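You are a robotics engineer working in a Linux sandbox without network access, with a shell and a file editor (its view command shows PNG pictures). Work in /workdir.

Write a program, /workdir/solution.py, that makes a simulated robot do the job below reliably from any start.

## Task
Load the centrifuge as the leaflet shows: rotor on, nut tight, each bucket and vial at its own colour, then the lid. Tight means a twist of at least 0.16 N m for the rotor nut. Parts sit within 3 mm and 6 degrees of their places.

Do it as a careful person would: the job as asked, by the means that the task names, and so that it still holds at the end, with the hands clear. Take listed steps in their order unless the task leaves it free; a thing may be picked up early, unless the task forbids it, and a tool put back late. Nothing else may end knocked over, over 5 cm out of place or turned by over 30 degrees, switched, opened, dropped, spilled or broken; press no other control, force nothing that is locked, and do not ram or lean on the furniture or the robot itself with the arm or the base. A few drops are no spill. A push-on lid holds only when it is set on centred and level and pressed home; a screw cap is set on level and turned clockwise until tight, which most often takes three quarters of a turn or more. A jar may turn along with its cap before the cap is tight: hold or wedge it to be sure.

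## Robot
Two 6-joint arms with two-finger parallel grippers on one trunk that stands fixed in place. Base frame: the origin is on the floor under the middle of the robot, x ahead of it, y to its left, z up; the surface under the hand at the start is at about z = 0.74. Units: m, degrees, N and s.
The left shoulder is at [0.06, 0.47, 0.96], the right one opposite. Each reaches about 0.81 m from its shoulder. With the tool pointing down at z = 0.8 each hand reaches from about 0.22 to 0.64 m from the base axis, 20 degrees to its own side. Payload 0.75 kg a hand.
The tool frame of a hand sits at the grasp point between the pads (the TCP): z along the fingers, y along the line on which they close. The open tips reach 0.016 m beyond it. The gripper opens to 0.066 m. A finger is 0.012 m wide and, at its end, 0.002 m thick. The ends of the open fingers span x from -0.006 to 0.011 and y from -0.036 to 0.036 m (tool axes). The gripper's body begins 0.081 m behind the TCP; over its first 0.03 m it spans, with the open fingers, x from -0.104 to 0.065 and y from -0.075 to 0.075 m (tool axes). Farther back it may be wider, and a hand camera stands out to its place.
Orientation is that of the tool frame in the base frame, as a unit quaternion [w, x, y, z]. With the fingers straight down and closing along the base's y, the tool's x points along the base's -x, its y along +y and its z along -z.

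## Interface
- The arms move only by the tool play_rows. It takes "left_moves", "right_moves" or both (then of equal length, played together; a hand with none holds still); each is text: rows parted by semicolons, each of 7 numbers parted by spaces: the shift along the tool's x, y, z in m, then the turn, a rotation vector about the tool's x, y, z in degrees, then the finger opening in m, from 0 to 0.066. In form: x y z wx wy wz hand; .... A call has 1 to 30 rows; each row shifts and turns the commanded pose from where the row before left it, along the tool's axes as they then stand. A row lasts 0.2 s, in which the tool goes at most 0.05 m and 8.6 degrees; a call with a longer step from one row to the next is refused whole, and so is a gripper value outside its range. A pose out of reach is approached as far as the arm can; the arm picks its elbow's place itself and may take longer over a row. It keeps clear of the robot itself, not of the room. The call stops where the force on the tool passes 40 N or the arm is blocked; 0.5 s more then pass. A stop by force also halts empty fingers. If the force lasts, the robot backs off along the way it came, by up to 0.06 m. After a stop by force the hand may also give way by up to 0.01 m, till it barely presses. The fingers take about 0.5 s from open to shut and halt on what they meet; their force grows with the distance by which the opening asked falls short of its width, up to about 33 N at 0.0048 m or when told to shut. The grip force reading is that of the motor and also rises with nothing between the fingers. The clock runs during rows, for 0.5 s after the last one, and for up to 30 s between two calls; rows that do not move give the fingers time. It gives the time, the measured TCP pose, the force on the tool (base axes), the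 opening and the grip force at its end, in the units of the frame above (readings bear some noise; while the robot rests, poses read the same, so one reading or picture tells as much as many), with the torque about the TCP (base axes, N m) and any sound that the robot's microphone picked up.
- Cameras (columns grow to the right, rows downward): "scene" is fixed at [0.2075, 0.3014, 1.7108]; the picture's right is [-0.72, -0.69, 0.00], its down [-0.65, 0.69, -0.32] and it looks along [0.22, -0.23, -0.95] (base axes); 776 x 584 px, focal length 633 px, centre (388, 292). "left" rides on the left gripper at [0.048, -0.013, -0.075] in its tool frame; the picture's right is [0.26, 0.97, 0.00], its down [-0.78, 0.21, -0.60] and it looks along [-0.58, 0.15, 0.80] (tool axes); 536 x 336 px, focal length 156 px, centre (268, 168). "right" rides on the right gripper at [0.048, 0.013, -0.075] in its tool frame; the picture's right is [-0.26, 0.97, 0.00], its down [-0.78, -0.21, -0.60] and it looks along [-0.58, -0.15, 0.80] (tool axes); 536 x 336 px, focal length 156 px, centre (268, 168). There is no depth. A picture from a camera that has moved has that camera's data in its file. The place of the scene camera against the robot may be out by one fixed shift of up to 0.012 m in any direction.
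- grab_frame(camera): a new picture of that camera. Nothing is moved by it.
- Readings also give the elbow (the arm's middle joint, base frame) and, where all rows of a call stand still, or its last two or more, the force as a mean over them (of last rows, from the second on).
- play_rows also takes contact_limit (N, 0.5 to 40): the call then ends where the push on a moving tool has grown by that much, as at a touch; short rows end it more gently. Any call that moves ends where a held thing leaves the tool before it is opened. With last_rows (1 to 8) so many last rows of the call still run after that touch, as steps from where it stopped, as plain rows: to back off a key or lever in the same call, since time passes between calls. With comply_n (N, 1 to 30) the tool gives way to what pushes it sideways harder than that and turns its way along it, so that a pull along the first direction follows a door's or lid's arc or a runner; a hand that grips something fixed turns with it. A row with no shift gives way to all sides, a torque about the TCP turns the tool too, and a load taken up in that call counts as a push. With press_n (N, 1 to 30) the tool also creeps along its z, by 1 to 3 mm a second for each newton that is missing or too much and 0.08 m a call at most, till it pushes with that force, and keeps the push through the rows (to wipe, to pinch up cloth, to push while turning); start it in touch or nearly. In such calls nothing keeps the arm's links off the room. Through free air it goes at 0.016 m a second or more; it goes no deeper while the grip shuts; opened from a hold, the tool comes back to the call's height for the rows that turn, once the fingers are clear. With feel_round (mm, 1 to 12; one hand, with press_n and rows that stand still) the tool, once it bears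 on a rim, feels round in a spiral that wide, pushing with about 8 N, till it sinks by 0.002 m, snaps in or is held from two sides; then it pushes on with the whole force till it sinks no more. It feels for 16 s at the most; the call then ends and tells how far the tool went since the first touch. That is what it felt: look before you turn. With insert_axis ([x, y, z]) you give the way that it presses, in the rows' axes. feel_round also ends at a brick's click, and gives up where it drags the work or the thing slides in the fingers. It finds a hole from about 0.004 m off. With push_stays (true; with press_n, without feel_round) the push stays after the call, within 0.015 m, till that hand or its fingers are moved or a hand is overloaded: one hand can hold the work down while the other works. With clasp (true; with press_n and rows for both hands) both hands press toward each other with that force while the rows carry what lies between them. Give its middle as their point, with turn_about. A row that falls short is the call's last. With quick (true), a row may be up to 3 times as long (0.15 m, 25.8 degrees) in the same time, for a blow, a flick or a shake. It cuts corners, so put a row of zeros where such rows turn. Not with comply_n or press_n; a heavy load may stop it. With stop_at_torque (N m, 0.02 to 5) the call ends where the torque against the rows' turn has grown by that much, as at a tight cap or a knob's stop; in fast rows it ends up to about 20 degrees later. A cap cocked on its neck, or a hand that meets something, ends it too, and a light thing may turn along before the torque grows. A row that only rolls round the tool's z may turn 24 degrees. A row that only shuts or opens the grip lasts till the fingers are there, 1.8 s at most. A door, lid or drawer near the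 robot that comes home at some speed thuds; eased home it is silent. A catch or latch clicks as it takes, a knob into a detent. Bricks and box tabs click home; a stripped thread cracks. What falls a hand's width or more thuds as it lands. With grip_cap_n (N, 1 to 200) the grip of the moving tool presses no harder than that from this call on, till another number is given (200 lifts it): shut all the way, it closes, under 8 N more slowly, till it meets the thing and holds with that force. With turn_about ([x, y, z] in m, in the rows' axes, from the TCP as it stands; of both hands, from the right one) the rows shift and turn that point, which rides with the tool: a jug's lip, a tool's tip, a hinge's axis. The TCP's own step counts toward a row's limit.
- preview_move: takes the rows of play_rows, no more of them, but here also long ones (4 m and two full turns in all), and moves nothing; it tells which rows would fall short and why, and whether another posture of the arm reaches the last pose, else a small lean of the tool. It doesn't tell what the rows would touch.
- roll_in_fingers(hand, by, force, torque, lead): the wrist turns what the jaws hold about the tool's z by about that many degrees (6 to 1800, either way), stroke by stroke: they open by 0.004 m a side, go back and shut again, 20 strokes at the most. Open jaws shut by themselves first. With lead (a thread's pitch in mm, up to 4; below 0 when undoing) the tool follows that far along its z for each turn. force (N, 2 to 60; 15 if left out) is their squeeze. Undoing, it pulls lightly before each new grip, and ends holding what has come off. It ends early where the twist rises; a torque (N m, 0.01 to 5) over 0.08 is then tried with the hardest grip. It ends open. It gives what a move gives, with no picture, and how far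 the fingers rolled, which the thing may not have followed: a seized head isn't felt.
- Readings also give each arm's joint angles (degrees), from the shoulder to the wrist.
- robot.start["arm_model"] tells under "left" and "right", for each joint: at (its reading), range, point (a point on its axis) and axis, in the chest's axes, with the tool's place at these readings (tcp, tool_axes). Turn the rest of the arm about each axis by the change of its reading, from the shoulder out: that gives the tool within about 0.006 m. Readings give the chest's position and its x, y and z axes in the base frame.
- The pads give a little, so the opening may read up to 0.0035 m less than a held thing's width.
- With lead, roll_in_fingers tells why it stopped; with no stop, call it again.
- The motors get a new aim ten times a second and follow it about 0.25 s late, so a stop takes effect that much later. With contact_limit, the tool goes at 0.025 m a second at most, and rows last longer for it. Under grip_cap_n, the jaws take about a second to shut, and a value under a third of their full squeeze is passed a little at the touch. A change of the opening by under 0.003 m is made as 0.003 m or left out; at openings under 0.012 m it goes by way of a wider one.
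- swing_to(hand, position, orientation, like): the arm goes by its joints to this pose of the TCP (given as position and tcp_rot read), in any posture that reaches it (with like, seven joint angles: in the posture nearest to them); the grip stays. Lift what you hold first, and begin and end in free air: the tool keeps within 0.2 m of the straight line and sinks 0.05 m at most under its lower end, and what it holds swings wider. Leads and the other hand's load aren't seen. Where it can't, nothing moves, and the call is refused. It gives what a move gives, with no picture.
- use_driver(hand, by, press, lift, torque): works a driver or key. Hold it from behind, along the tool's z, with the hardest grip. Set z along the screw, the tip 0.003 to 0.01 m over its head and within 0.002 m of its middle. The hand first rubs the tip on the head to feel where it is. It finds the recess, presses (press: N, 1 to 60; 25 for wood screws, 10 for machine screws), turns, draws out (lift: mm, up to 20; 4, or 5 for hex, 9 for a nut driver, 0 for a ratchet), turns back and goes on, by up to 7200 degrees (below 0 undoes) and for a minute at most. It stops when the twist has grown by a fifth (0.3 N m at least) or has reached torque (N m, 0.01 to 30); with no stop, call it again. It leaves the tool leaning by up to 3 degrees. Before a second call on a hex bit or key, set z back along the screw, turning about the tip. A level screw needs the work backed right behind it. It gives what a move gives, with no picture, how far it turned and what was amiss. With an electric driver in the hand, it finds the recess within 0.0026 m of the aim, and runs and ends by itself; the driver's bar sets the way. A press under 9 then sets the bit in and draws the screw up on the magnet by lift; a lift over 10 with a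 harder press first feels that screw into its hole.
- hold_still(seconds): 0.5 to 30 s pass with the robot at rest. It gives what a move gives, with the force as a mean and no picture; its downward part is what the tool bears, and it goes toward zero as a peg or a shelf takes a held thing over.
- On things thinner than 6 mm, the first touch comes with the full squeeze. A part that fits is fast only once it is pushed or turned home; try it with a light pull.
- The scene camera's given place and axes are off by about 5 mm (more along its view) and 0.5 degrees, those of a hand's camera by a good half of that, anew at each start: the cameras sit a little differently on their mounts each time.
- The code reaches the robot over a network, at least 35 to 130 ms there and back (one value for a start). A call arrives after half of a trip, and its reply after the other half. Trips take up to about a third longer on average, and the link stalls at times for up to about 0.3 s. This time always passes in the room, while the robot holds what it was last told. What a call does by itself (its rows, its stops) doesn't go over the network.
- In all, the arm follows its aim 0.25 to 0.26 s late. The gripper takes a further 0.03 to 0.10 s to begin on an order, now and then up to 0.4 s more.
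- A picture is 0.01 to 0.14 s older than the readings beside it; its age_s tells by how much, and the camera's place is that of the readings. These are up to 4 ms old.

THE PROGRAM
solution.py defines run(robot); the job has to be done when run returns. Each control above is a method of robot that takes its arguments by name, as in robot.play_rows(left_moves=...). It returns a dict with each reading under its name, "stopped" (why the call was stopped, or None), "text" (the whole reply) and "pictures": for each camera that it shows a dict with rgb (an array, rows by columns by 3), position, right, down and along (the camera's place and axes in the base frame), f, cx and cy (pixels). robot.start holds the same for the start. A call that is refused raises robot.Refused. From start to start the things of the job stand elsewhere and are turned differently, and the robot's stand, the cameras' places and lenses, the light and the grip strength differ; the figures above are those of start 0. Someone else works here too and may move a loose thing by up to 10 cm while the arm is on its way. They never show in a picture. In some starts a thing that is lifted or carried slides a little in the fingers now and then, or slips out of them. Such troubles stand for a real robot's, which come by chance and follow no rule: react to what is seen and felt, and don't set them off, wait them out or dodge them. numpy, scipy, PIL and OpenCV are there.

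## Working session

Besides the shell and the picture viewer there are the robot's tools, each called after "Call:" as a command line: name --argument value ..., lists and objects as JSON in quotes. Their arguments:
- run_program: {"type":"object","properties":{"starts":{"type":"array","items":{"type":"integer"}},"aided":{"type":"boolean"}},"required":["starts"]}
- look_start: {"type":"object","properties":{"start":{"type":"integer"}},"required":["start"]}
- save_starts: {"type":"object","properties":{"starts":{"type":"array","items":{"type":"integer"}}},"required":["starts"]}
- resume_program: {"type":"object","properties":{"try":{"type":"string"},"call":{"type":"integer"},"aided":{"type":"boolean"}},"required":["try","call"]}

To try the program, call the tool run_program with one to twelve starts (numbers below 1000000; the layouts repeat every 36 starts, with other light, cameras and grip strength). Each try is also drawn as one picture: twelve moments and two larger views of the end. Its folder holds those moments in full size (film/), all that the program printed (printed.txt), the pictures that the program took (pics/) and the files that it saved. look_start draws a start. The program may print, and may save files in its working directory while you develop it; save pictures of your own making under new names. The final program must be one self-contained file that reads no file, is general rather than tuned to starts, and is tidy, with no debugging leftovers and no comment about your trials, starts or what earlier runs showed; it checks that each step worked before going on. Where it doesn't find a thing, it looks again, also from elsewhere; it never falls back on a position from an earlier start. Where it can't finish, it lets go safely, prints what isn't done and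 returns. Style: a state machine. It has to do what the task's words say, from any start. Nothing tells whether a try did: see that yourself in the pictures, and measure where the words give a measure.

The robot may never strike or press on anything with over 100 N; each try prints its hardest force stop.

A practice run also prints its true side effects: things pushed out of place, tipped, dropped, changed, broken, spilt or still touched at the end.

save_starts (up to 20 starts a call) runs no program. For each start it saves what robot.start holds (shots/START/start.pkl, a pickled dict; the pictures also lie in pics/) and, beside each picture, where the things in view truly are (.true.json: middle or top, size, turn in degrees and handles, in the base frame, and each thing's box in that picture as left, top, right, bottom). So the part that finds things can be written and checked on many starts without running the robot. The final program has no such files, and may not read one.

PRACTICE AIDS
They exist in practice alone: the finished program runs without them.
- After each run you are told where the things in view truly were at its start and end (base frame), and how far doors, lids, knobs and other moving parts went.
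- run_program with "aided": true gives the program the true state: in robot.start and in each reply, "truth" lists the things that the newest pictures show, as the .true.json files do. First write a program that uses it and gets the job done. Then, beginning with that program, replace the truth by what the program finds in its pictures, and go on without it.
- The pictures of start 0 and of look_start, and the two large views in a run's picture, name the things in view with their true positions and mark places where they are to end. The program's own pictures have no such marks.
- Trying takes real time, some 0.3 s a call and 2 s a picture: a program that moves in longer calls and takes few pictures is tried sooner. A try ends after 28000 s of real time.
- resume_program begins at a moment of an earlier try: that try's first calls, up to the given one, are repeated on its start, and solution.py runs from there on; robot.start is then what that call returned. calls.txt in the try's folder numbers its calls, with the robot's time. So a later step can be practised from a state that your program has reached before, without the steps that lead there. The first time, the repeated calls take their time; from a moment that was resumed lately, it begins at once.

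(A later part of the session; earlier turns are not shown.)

View /workdir/view/b.png

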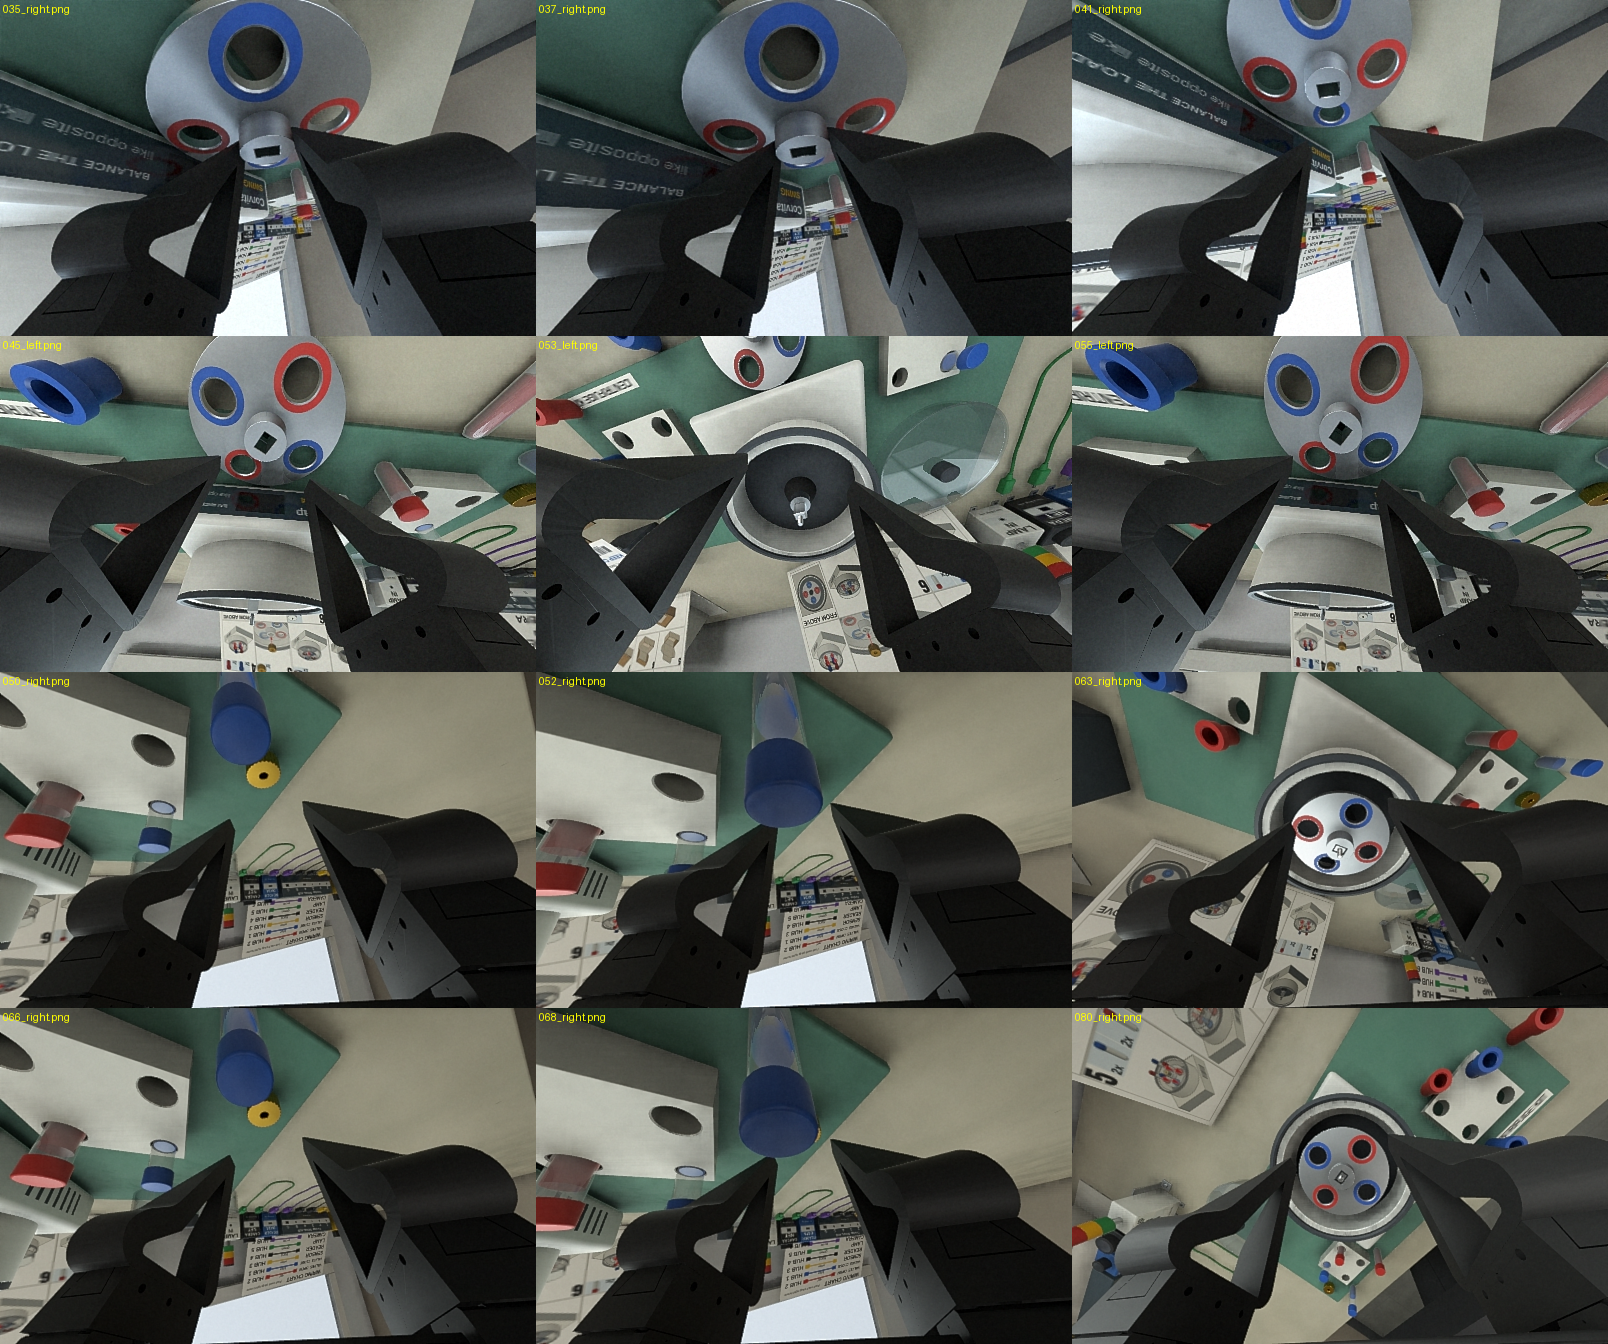

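View /workdir/view/c.png

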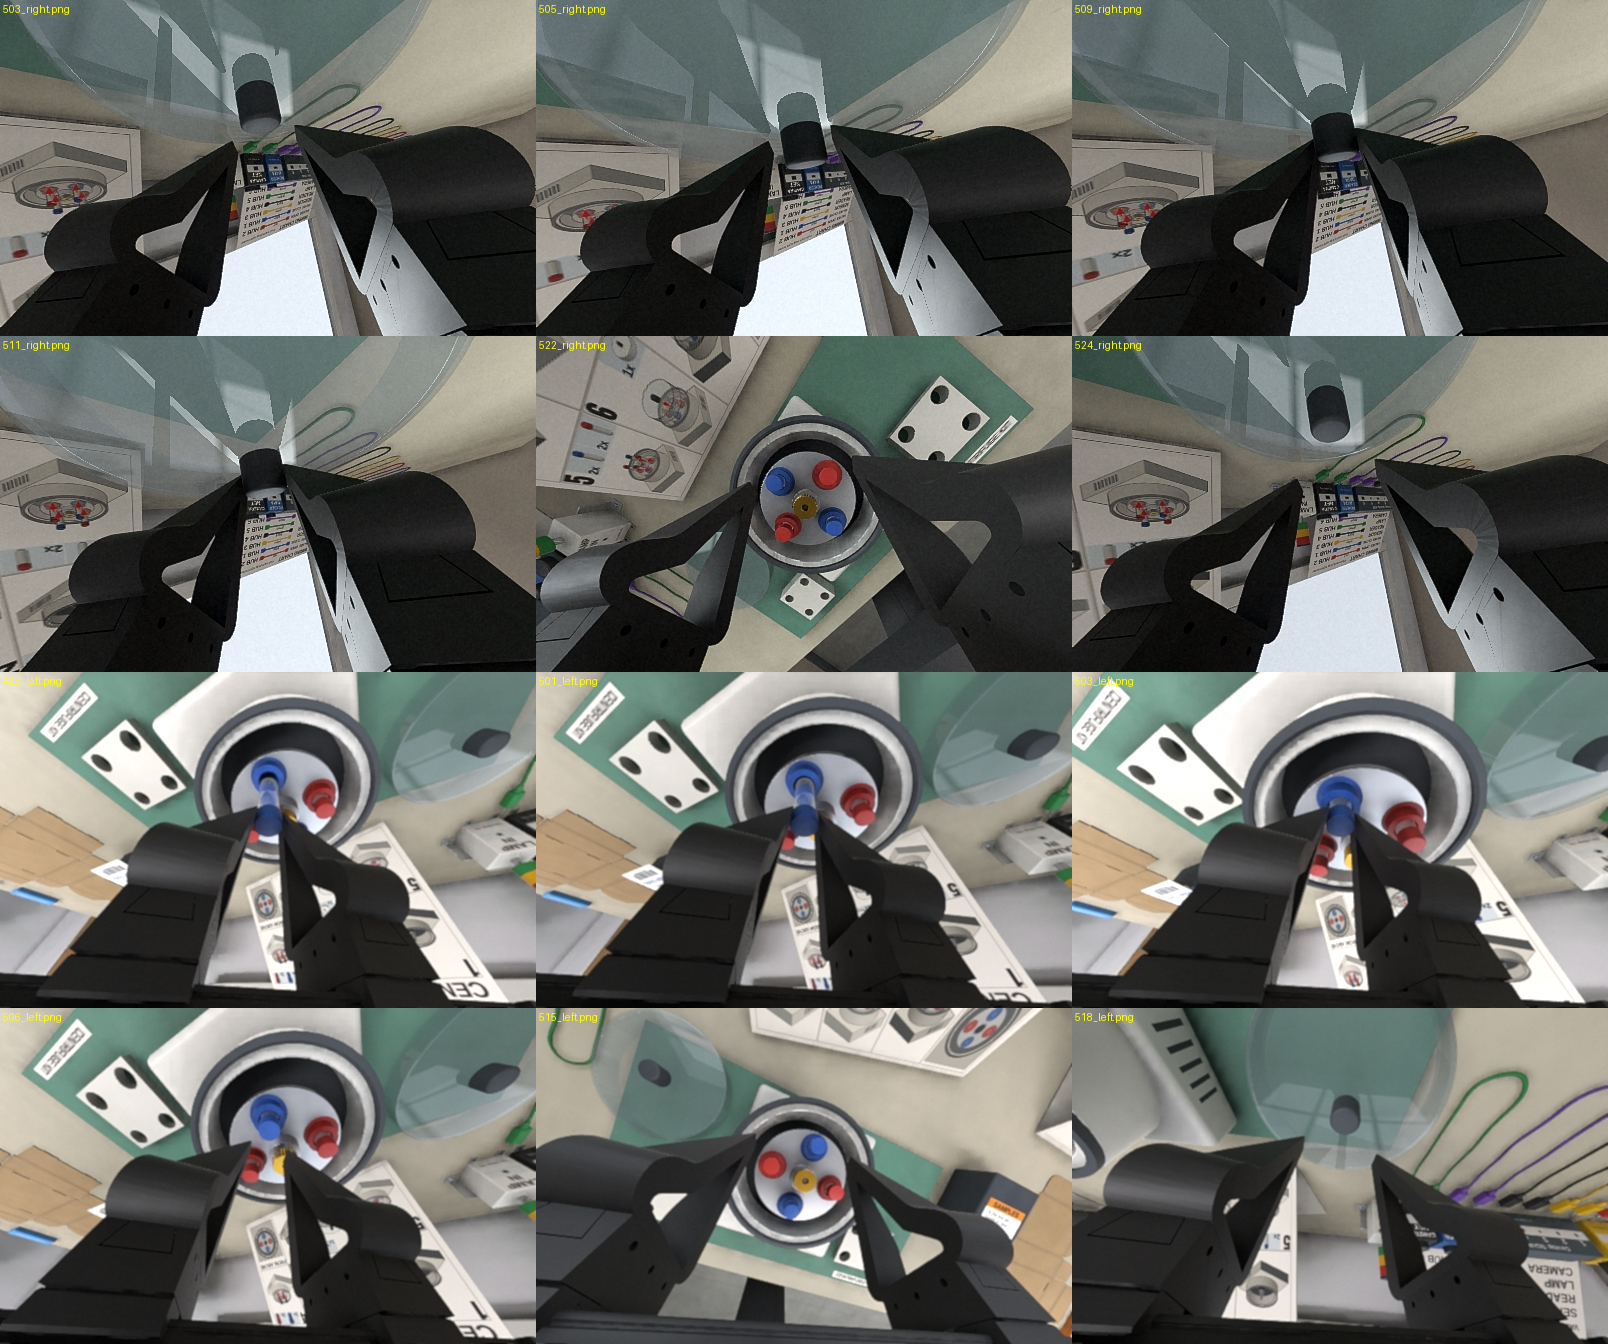

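```bash
cd /workdir/runs && awk '{printf "%s:%.1f%s ",$1,$2-p,substr($4,1,1); p=$2}' 050_start783/calls.txt | sed 's/[0-9]*:[0-9.]*g/|/g'; echo; ls 050_start783/pics | grep png | sed 's/_\(.\).*/\1/' | tr '\n' ' '
```

```text
1:1.5s 2:1.9s | | | 6:3.3p | 8:3.8p | 10:5.4p 11:4.2p | 13:4.6p | 15:9.0p | 17:1.9p | 19:1.7p | 21:1.2p | 23:2.0p | 25:5.6p | 27:1.3p | 29:1.7p | 31:2.1p 32:2.0p | 34:6.8p 35:4.4p | 37:14.5p 38:1.7s 39:1.8s | 41:13.1p | 43:4.0p | 45:16.8p | 47:1.5p | 49:1.0p 50:1.0p 51:1.2p | 53:2.1p | 55:5.7p | 57:1.5p | 59:1.3p 60:1.0p | 62:1.5p | 64:1.7p 65:1.1p | 67:1.1p 68:1.2p | 70:1.7p | 72:1.9p | 74:1.3p 75:1.8p | 77:6.3p | 79:6.2p | 81:1.6p | 83:1.1p 84:0.9p 85:1.2p | 87:2.1p | 89:4.4p | 91:1.5p | 93:1.1p 94:1.1p | 96:1.5p | 98:1.1p | 100:1.1p 101:2.0p | 103:4.4p | 105:1.1p 106:1.5p 107:1.2p 108:4.2p 109:1.1p 110:4.2p | 112:1.1p 113:1.2p 114:4.1p 115:1.0p 116:4.4p | 118:1.3p 119:5.4p 120:1.1p 121:4.2p | 123:1.2p 124:5.8p 125:1.2p 126:4.1p | 128:1.2p 129:4.2p 130:1.2p 131:4.1p | 133:1.2p 134:4.2p 135:1.2p 136:4.1p | 138:1.3p 139:4.2p 140:0.9p 141:4.2p | 143:1.3p 144:4.2p 145:1.2p 146:4.1p | 148:1.3p 149:4.2p 150:1.1p 151:4.2p | 153:1.3p 154:4.6p 155:1.1p 156:4.2p | 158:1.3p 159:4.5p 160:1.2p 161:4.4p | 163:1.3p 164:4.6p 165:1.1p 166:4.2p | 168:1.3p 169:5.4p 170:1.1p 171:4.2p | 173:1.3p 174:4.9p 175:1.2p 176:4.2p | 178:1.3p 179:5.0p 180:1.1p 181:4.2p | 183:1.3p 184:5.7p 185:1.2p 186:4.3p | 188:1.4p 189:6.1p 190:1.3p 191:4.2p | 193:1.3p 194:6.8p 195:1.2p 196:4.1p | 198:1.1p 199:1.4p 200:1.1p 201:1.0p 202:1.2p 203:0.9p | 205:1.1p 206:1.0p 207:1.1p 208:7.4p 209:1.1p 210:4.2p 211:2.0p 212:4.7p 213:0.9s 214:1.8s | 216:12.2p 217:3.2p | 219:7.7p | 221:3.1p | 223:1.4p | 225:1.0p 226:1.0p 227:1.1p | 229:2.0p | 231:5.5p | 233:1.4p | 235:1.6p 236:1.1p | 238:1.7p | 240:2.3p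 | 242:1.4p 243:1.7p | 245:5.5p | 247:2.6p | 249:1.4p | 251:1.1p 252:1.0p 253:1.2p | 255:2.0p | 257:5.3p | 259:1.7p | 261:1.5p 262:1.2p | 264:1.8p | 266:2.1p | 268:1.3p 269:1.7p | 271:5.3p | 273:3.5p | 275:1.6p | 277:1.0p 278:1.0p 279:0.9p 280:1.0p 281:1.2p | 283:2.1p | 285:5.8p | 287:2.0p | 289:1.6p 290:1.1p | 292:1.7p | 294:2.1p | 296:1.3p 297:1.8p | 299:5.8p | 301:2.4p | 303:1.5p | 305:1.3p | 307:2.1p | 309:4.7p | 311:1.9p | 313:1.3p 314:1.1p | 316:1.7p | 318:2.4p | 320:1.1p 321:2.0p | 323:5.0p | 325:2.9p | 327:1.6p | 329:1.3p | 331:2.1p | 333:5.1p | 335:1.6p | 337:1.3p 338:1.2p | 340:1.4p | 342:2.7p | 344:1.3p 345:2.0p | 347:5.5p | 349:4.6p | 351:1.7p | 353:1.1p 354:1.1p | 356:2.1p | 358:5.3p | 360:1.5p | 362:1.3p 363:1.2p | 365:1.5p | 367:2.7p | 369:1.3p 370:2.0p | 372:12.1p | 374:5.2p | 376:1.6p | 378:1.1p 379:0.9p 380:1.2p | 382:2.1p | 384:6.8p | 386:1.7p | 388:2.0p 389:1.0p 390:1.9p | 392:7.3p 393:1.0p | 395:1.5p | 397:1.7p | 399:1.3p 400:1.7p | 402:9.9p | 404:5.0p | 406:1.7p | 408:1.0p 409:1.0p 410:1.2p | 412:2.0p | 414:6.8p 415:1.1p | 417:1.9p | 419:2.3p 420:0.9p 421:2.0p | 423:3.0p | 425:1.7p | 427:1.7p | 429:1.0p 430:1.9p | 432:6.9p | 434:3.9p | 436:1.7p | 438:1.3p | 440:2.0p | 442:4.7p | 444:1.5p | 446:1.1p 447:0.9p | 449:1.7p | 451:2.7p | 453:1.3p 454:1.9p | 456:4.8p | 458:2.4p | 460:1.6p | 462:1.0p 463:1.0p 464:1.1p | 466:2.0p | 468:5.0p | 470:1.5p | 472:1.3p 473:1.2p | 475:1.7p | 477:2.7p | 479:1.4p 480:1.9p | 482:5.6p | 484:7.3p 485:1.5p | 487:2.4p | 489:1.7p | 491:1.3p | 493:2.1p | 495:4.7p | 497:1.5p | 499:1.3p 500:1.2p | 502:1.5p | 504:1.3p | 506:1.3p 507:2.0p | 509:4.8p 
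000l 000r 000s 003s 004l 006r 008l 011l 015r 018r 021r 023r 025r 027r 030r 033r 035r 037r 041r 045l 050s 053l 055l 058l 060l 064l 067l 069l 072l 075l 077l 080l 084l 086l 088l 092l 094l 097l 099l 103l 105l 108l 110l 113l 115l 117l 121l 123l 131l 138l 144l 150l 156l 161l 167l 173l 178l 184l 190l 195l 201l 206l 212l 218l 223l 229l 236l 248s 251l 254l 256l 258l 262l 264l 266l 268l 271l 273l 275l 279l 281l 283l 285l 289l 291l 293l 295l 299l 301l 303l 306l 308l 310l 312l 318l 320l 323l 325l 328l 330l 332l 335l 337l 339l 341l 343l 345l 348l 350l 353l 355l 357l 360l 362l 364l 366l 368l 370l 372l 375l 378l 380l 382l 385l 387l 389l 391l 394l 396l 399l 401l 404l 406l 408l 411l 413l 415l 417l 422l 424l 426l 428l 432l 435l 437l 439l 442l 445l 447l 449l 453l 455l 458l 460l 464l 466l 468l 470l 473l 476l 478l 480l 482l 484l 486l 488l 491l 493l 495l 498l 500l 502l 504l 508l 510l 513l 515l 518l 520l 522l 525l 527l 530l 532l 534l 536l 538l 540l 542l 546l 548l 550l 553l 
```

View /workdir/runs/050_start783/film.png

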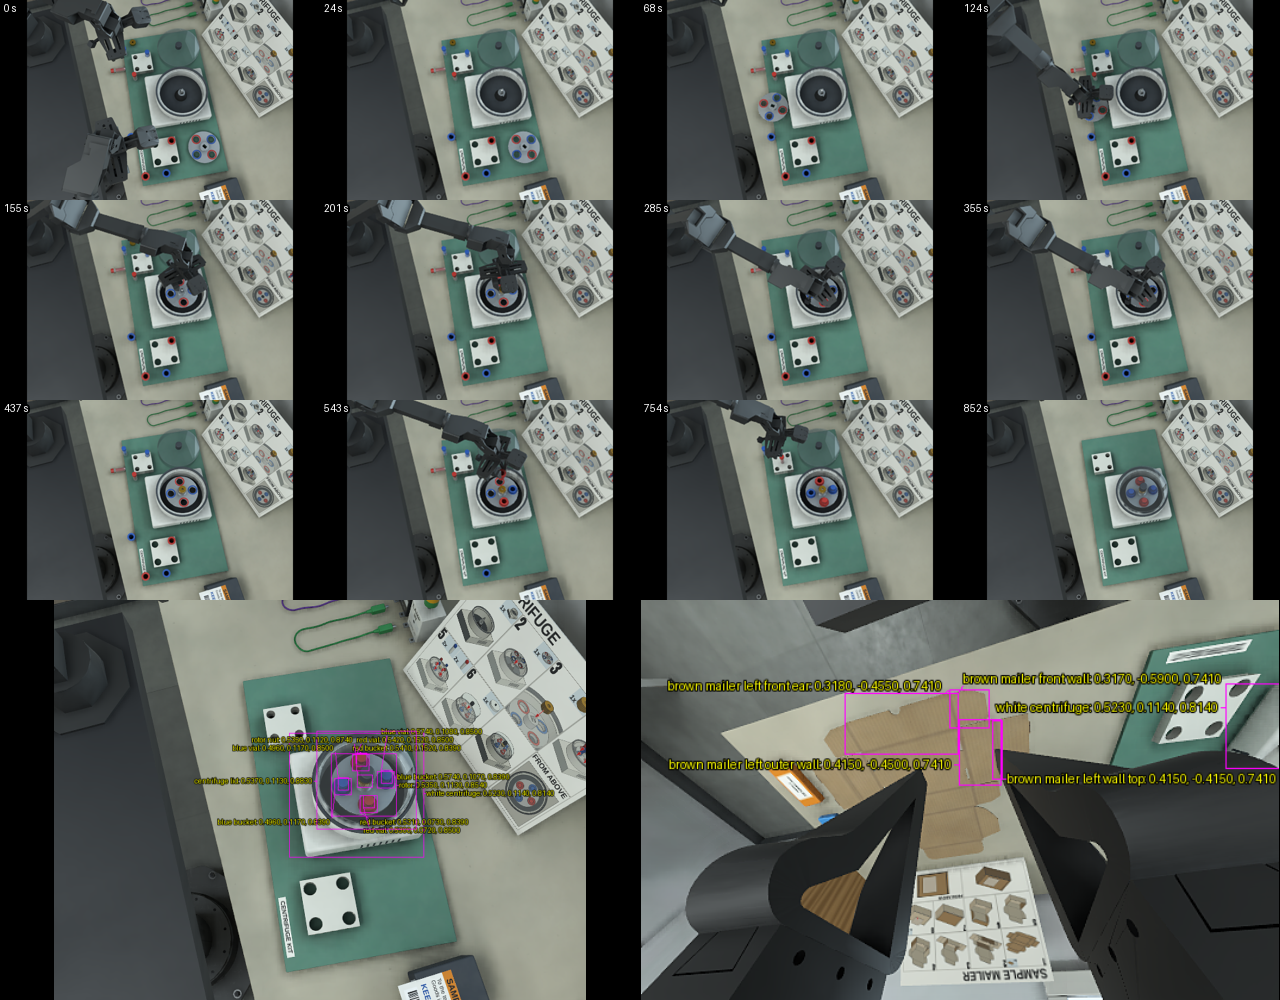

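```bash
cd /workdir && cmp solution.py solution_050.py && echo same && cmp solution.py runs/050_start791/solution.py && echo same_as_run && wc -l solution.py && grep -nE "open\(|pickle|truth|imwrite|\.save\(|np\.load" solution.py | head; ls runs/050_start783; echo; cat runs/050_start783/printed.txt | head -60
```

```text
same
same_as_run
2060 solution.py
1039:    """One arm: its commands, its readings, and a running estimate of how they differ from the truth."""
calls.txt
film
film.png
pics
printed.txt
solution.py
```

```bash
cd /workdir && sed -n 375,430p runs/050_start783/calls.txt | cut -c1-220; grep -n -i "force\|stop" runs/050_start783/calls.txt | cut -c1-200 | head -20
```

```text
375 664.8 s grab_frame
376 666.4 s play_rows
377 666.4 s grab_frame
378 667.5 s play_rows
379 668.4 s play_rows
380 669.6 s play_rows
381 669.6 s grab_frame
382 671.7 s play_rows
383 671.7 s grab_frame
384 678.5 s play_rows
385 678.6 s grab_frame
386 680.3 s play_rows
387 680.3 s grab_frame
388 682.3 s play_rows
389 683.3 s play_rows
390 685.2 s play_rows
391 685.3 s grab_frame
392 692.6 s play_rows
393 693.6 s play_rows
394 693.6 s grab_frame
395 695.1 s play_rows
396 695.2 s grab_frame
397 696.9 s play_rows
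398 697.0 s grab_frame
399 698.3 s play_rows
400 700.0 s play_rows
401 700.1 s grab_frame
402 710.0 s play_rows
403 710.0 s grab_frame
404 715.0 s play_rows
405 715.0 s grab_frame
406 716.7 s play_rows
407 716.7 s grab_frame
408 717.7 s play_rows
409 718.7 s play_rows
410 719.9 s play_rows
411 719.9 s grab_frame
412 721.9 s play_rows
413 722.0 s grab_frame
414 728.8 s play_rows
415 729.9 s play_rows
416 730.0 s grab_frame
417 731.9 s play_rows
418 731.9 s grab_frame
419 734.2 s play_rows
420 735.1 s play_rows
421 737.1 s play_rows
422 737.2 s grab_frame
423 740.2 s play_rows
424 740.2 s grab_frame
425 741.9 s play_rows
426 742.0 s grab_frame
427 743.7 s play_rows
428 743.8 s grab_frame
429 744.8 s play_rows
430 746.7 s play_rows
```

```bash
cd /workdir && ls runs/050_start783/pics | grep -v json | awk -F_ '$1>=380 && $1<=470' | tr '\n' ' '; python3 - <<'E'
import glob,os
from PIL import Image, ImageDraw
fs=sorted(f for f in glob.glob('runs/050_start783/pics/*.png') if 415<=int(os.path.basename(f).split('_')[0])<=460 and 'scene' not in f)
print(len(fs))
fs=fs[:24]
W,H=402,252
im=Image.new('RGB',(W*4,H*((len(fs)+3)//4)))
for i,f in enumerate(fs):
    p=Image.open(f).convert('RGB').resize((W,H))
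    ImageDraw.Draw(p).text((4,4),os.path.basename(f),fill=(255,255,0))
    im.paste(p,((i%4)*W,(i//4)*H))
im.save('/tmp/sheet783.png')
E
```

```text
380_left.png 382_left.png 385_left.png 387_left.png 389_left.png 391_left.png 394_left.png 396_left.png 399_left.png 401_left.png 404_left.png 406_left.png 408_left.png 411_left.png 413_left.png 415_left.png 417_left.png 422_left.png 424_left.png 426_left.png 428_left.png 432_left.png 435_left.png 437_left.png 439_left.png 442_left.png 445_left.png 447_left.png 449_left.png 453_left.png 455_left.png 458_left.png 460_left.png 464_left.png 466_left.png 468_left.png 470_left.png 18
```

View /tmp/sheet783.png

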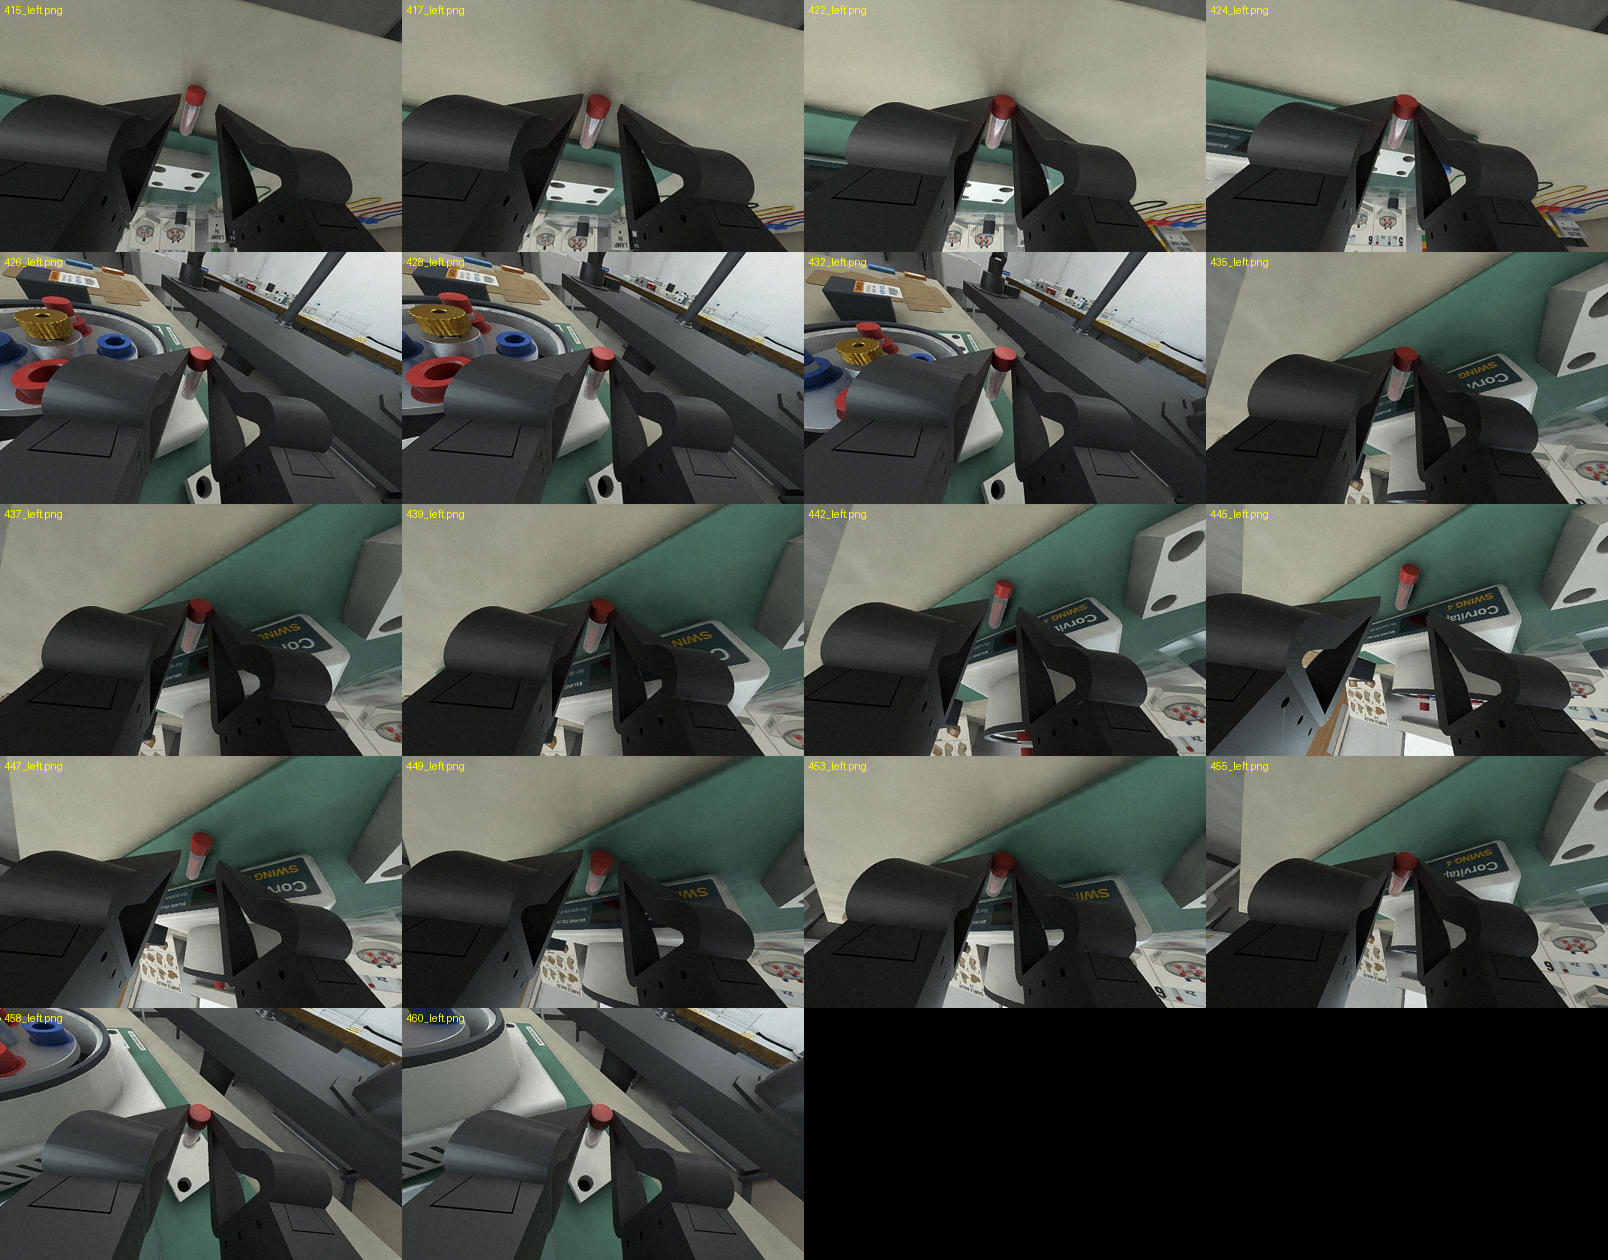

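```bash
cd /workdir && ls runs/050_start783/pics | grep scene | grep -v json | tr '\n' ' '; python3 - <<'E'
import glob,os
from PIL import Image, ImageDraw
n=lambda f:int(os.path.basename(f).split('_')[0])
fs=sorted(glob.glob('runs/050_start783/pics/*scene.png'),key=n)
pick=[fs[0]]+[f for f in fs if n(f)<415][-3:]
im=Image.new('RGB',(776*2,584*2))
for i,f in enumerate(pick):
    p=Image.open(f).convert('RGB').resize((776,584))
    ImageDraw.Draw(p).text((4,4),os.path.basename(f),fill=(255,255,0))
    im.paste(p,((i%2)*776,(i//2)*584))
im.save('/tmp/scene783.png')
fs=sorted((f for f in glob.glob('runs/050_start783/pics/*.png') if 360<=n(f)<=414 and 'scene' not in f),key=n)[-24:]
W,H=402,252
im=Image.new('RGB',(W*4,H*((len(fs)+3)//4)))
for i,f in enumerate(fs):
    p=Image.open(f).convert('RGB').resize((W,H))
    ImageDraw.Draw(p).text((4,4),os.path.basename(f),fill=(255,255,0))
    im.paste(p,((i%4)*W,(i//4)*H))
im.save('/tmp/sheet783b.png')
E
```

```text
000_scene.png 003_scene.png 050_scene.png 248_scene.png 
```

View /tmp/scene783.png

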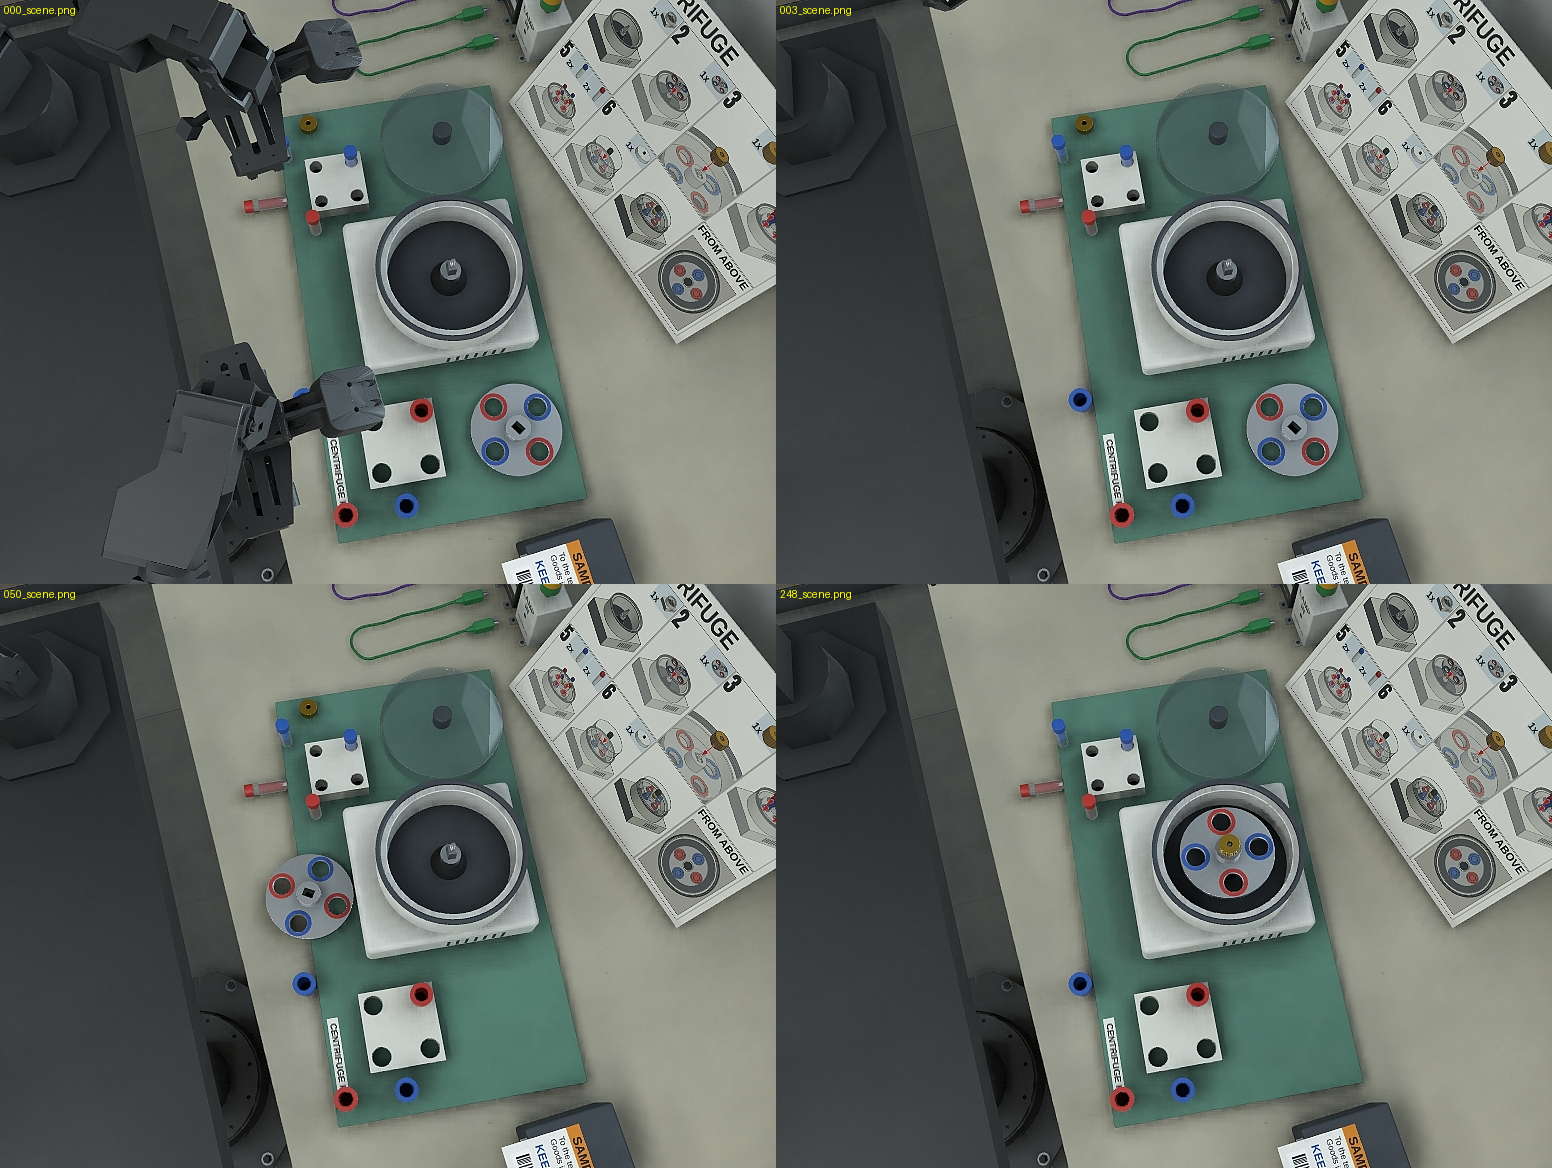

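View /tmp/sheet783b.png

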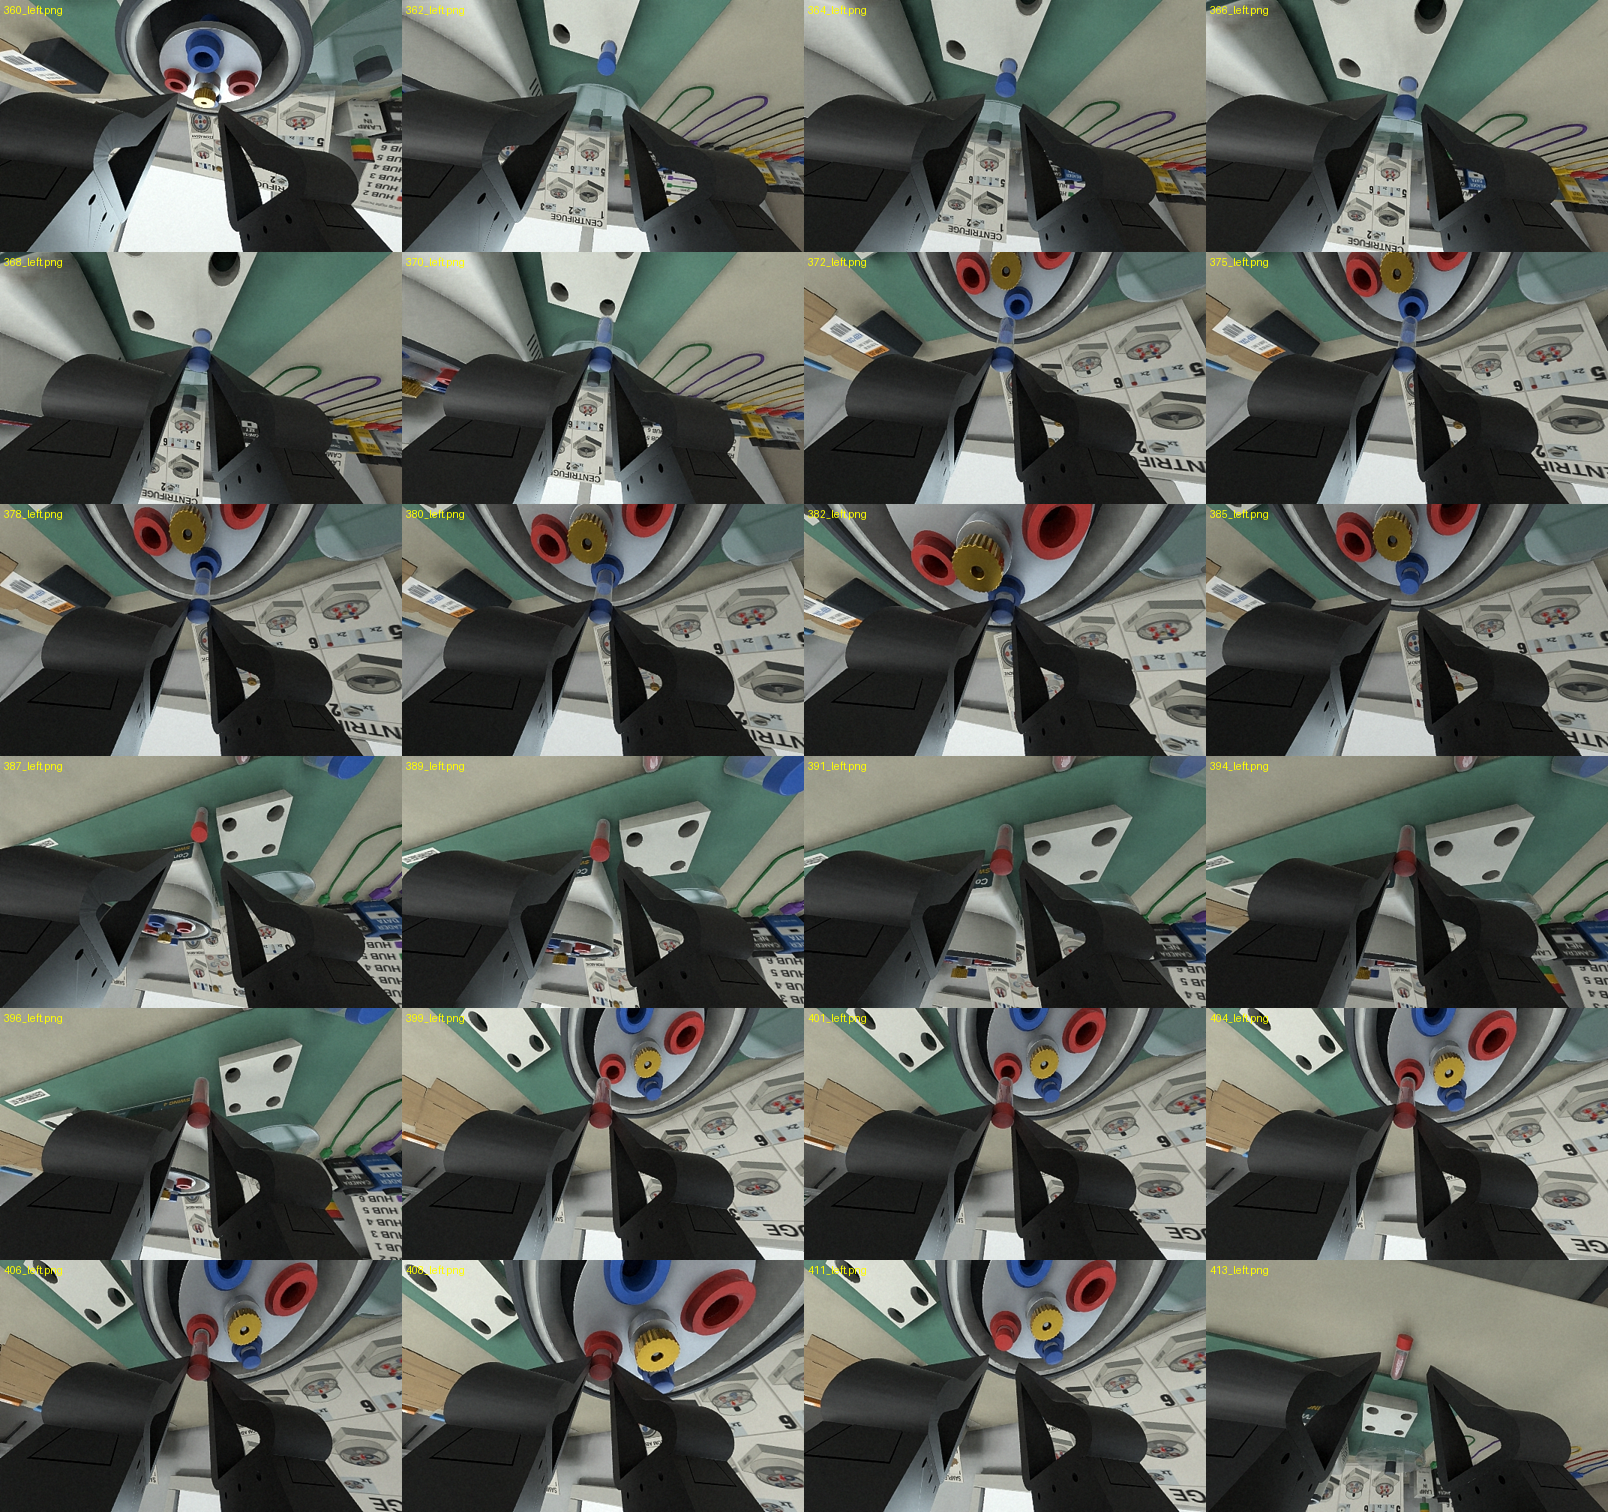

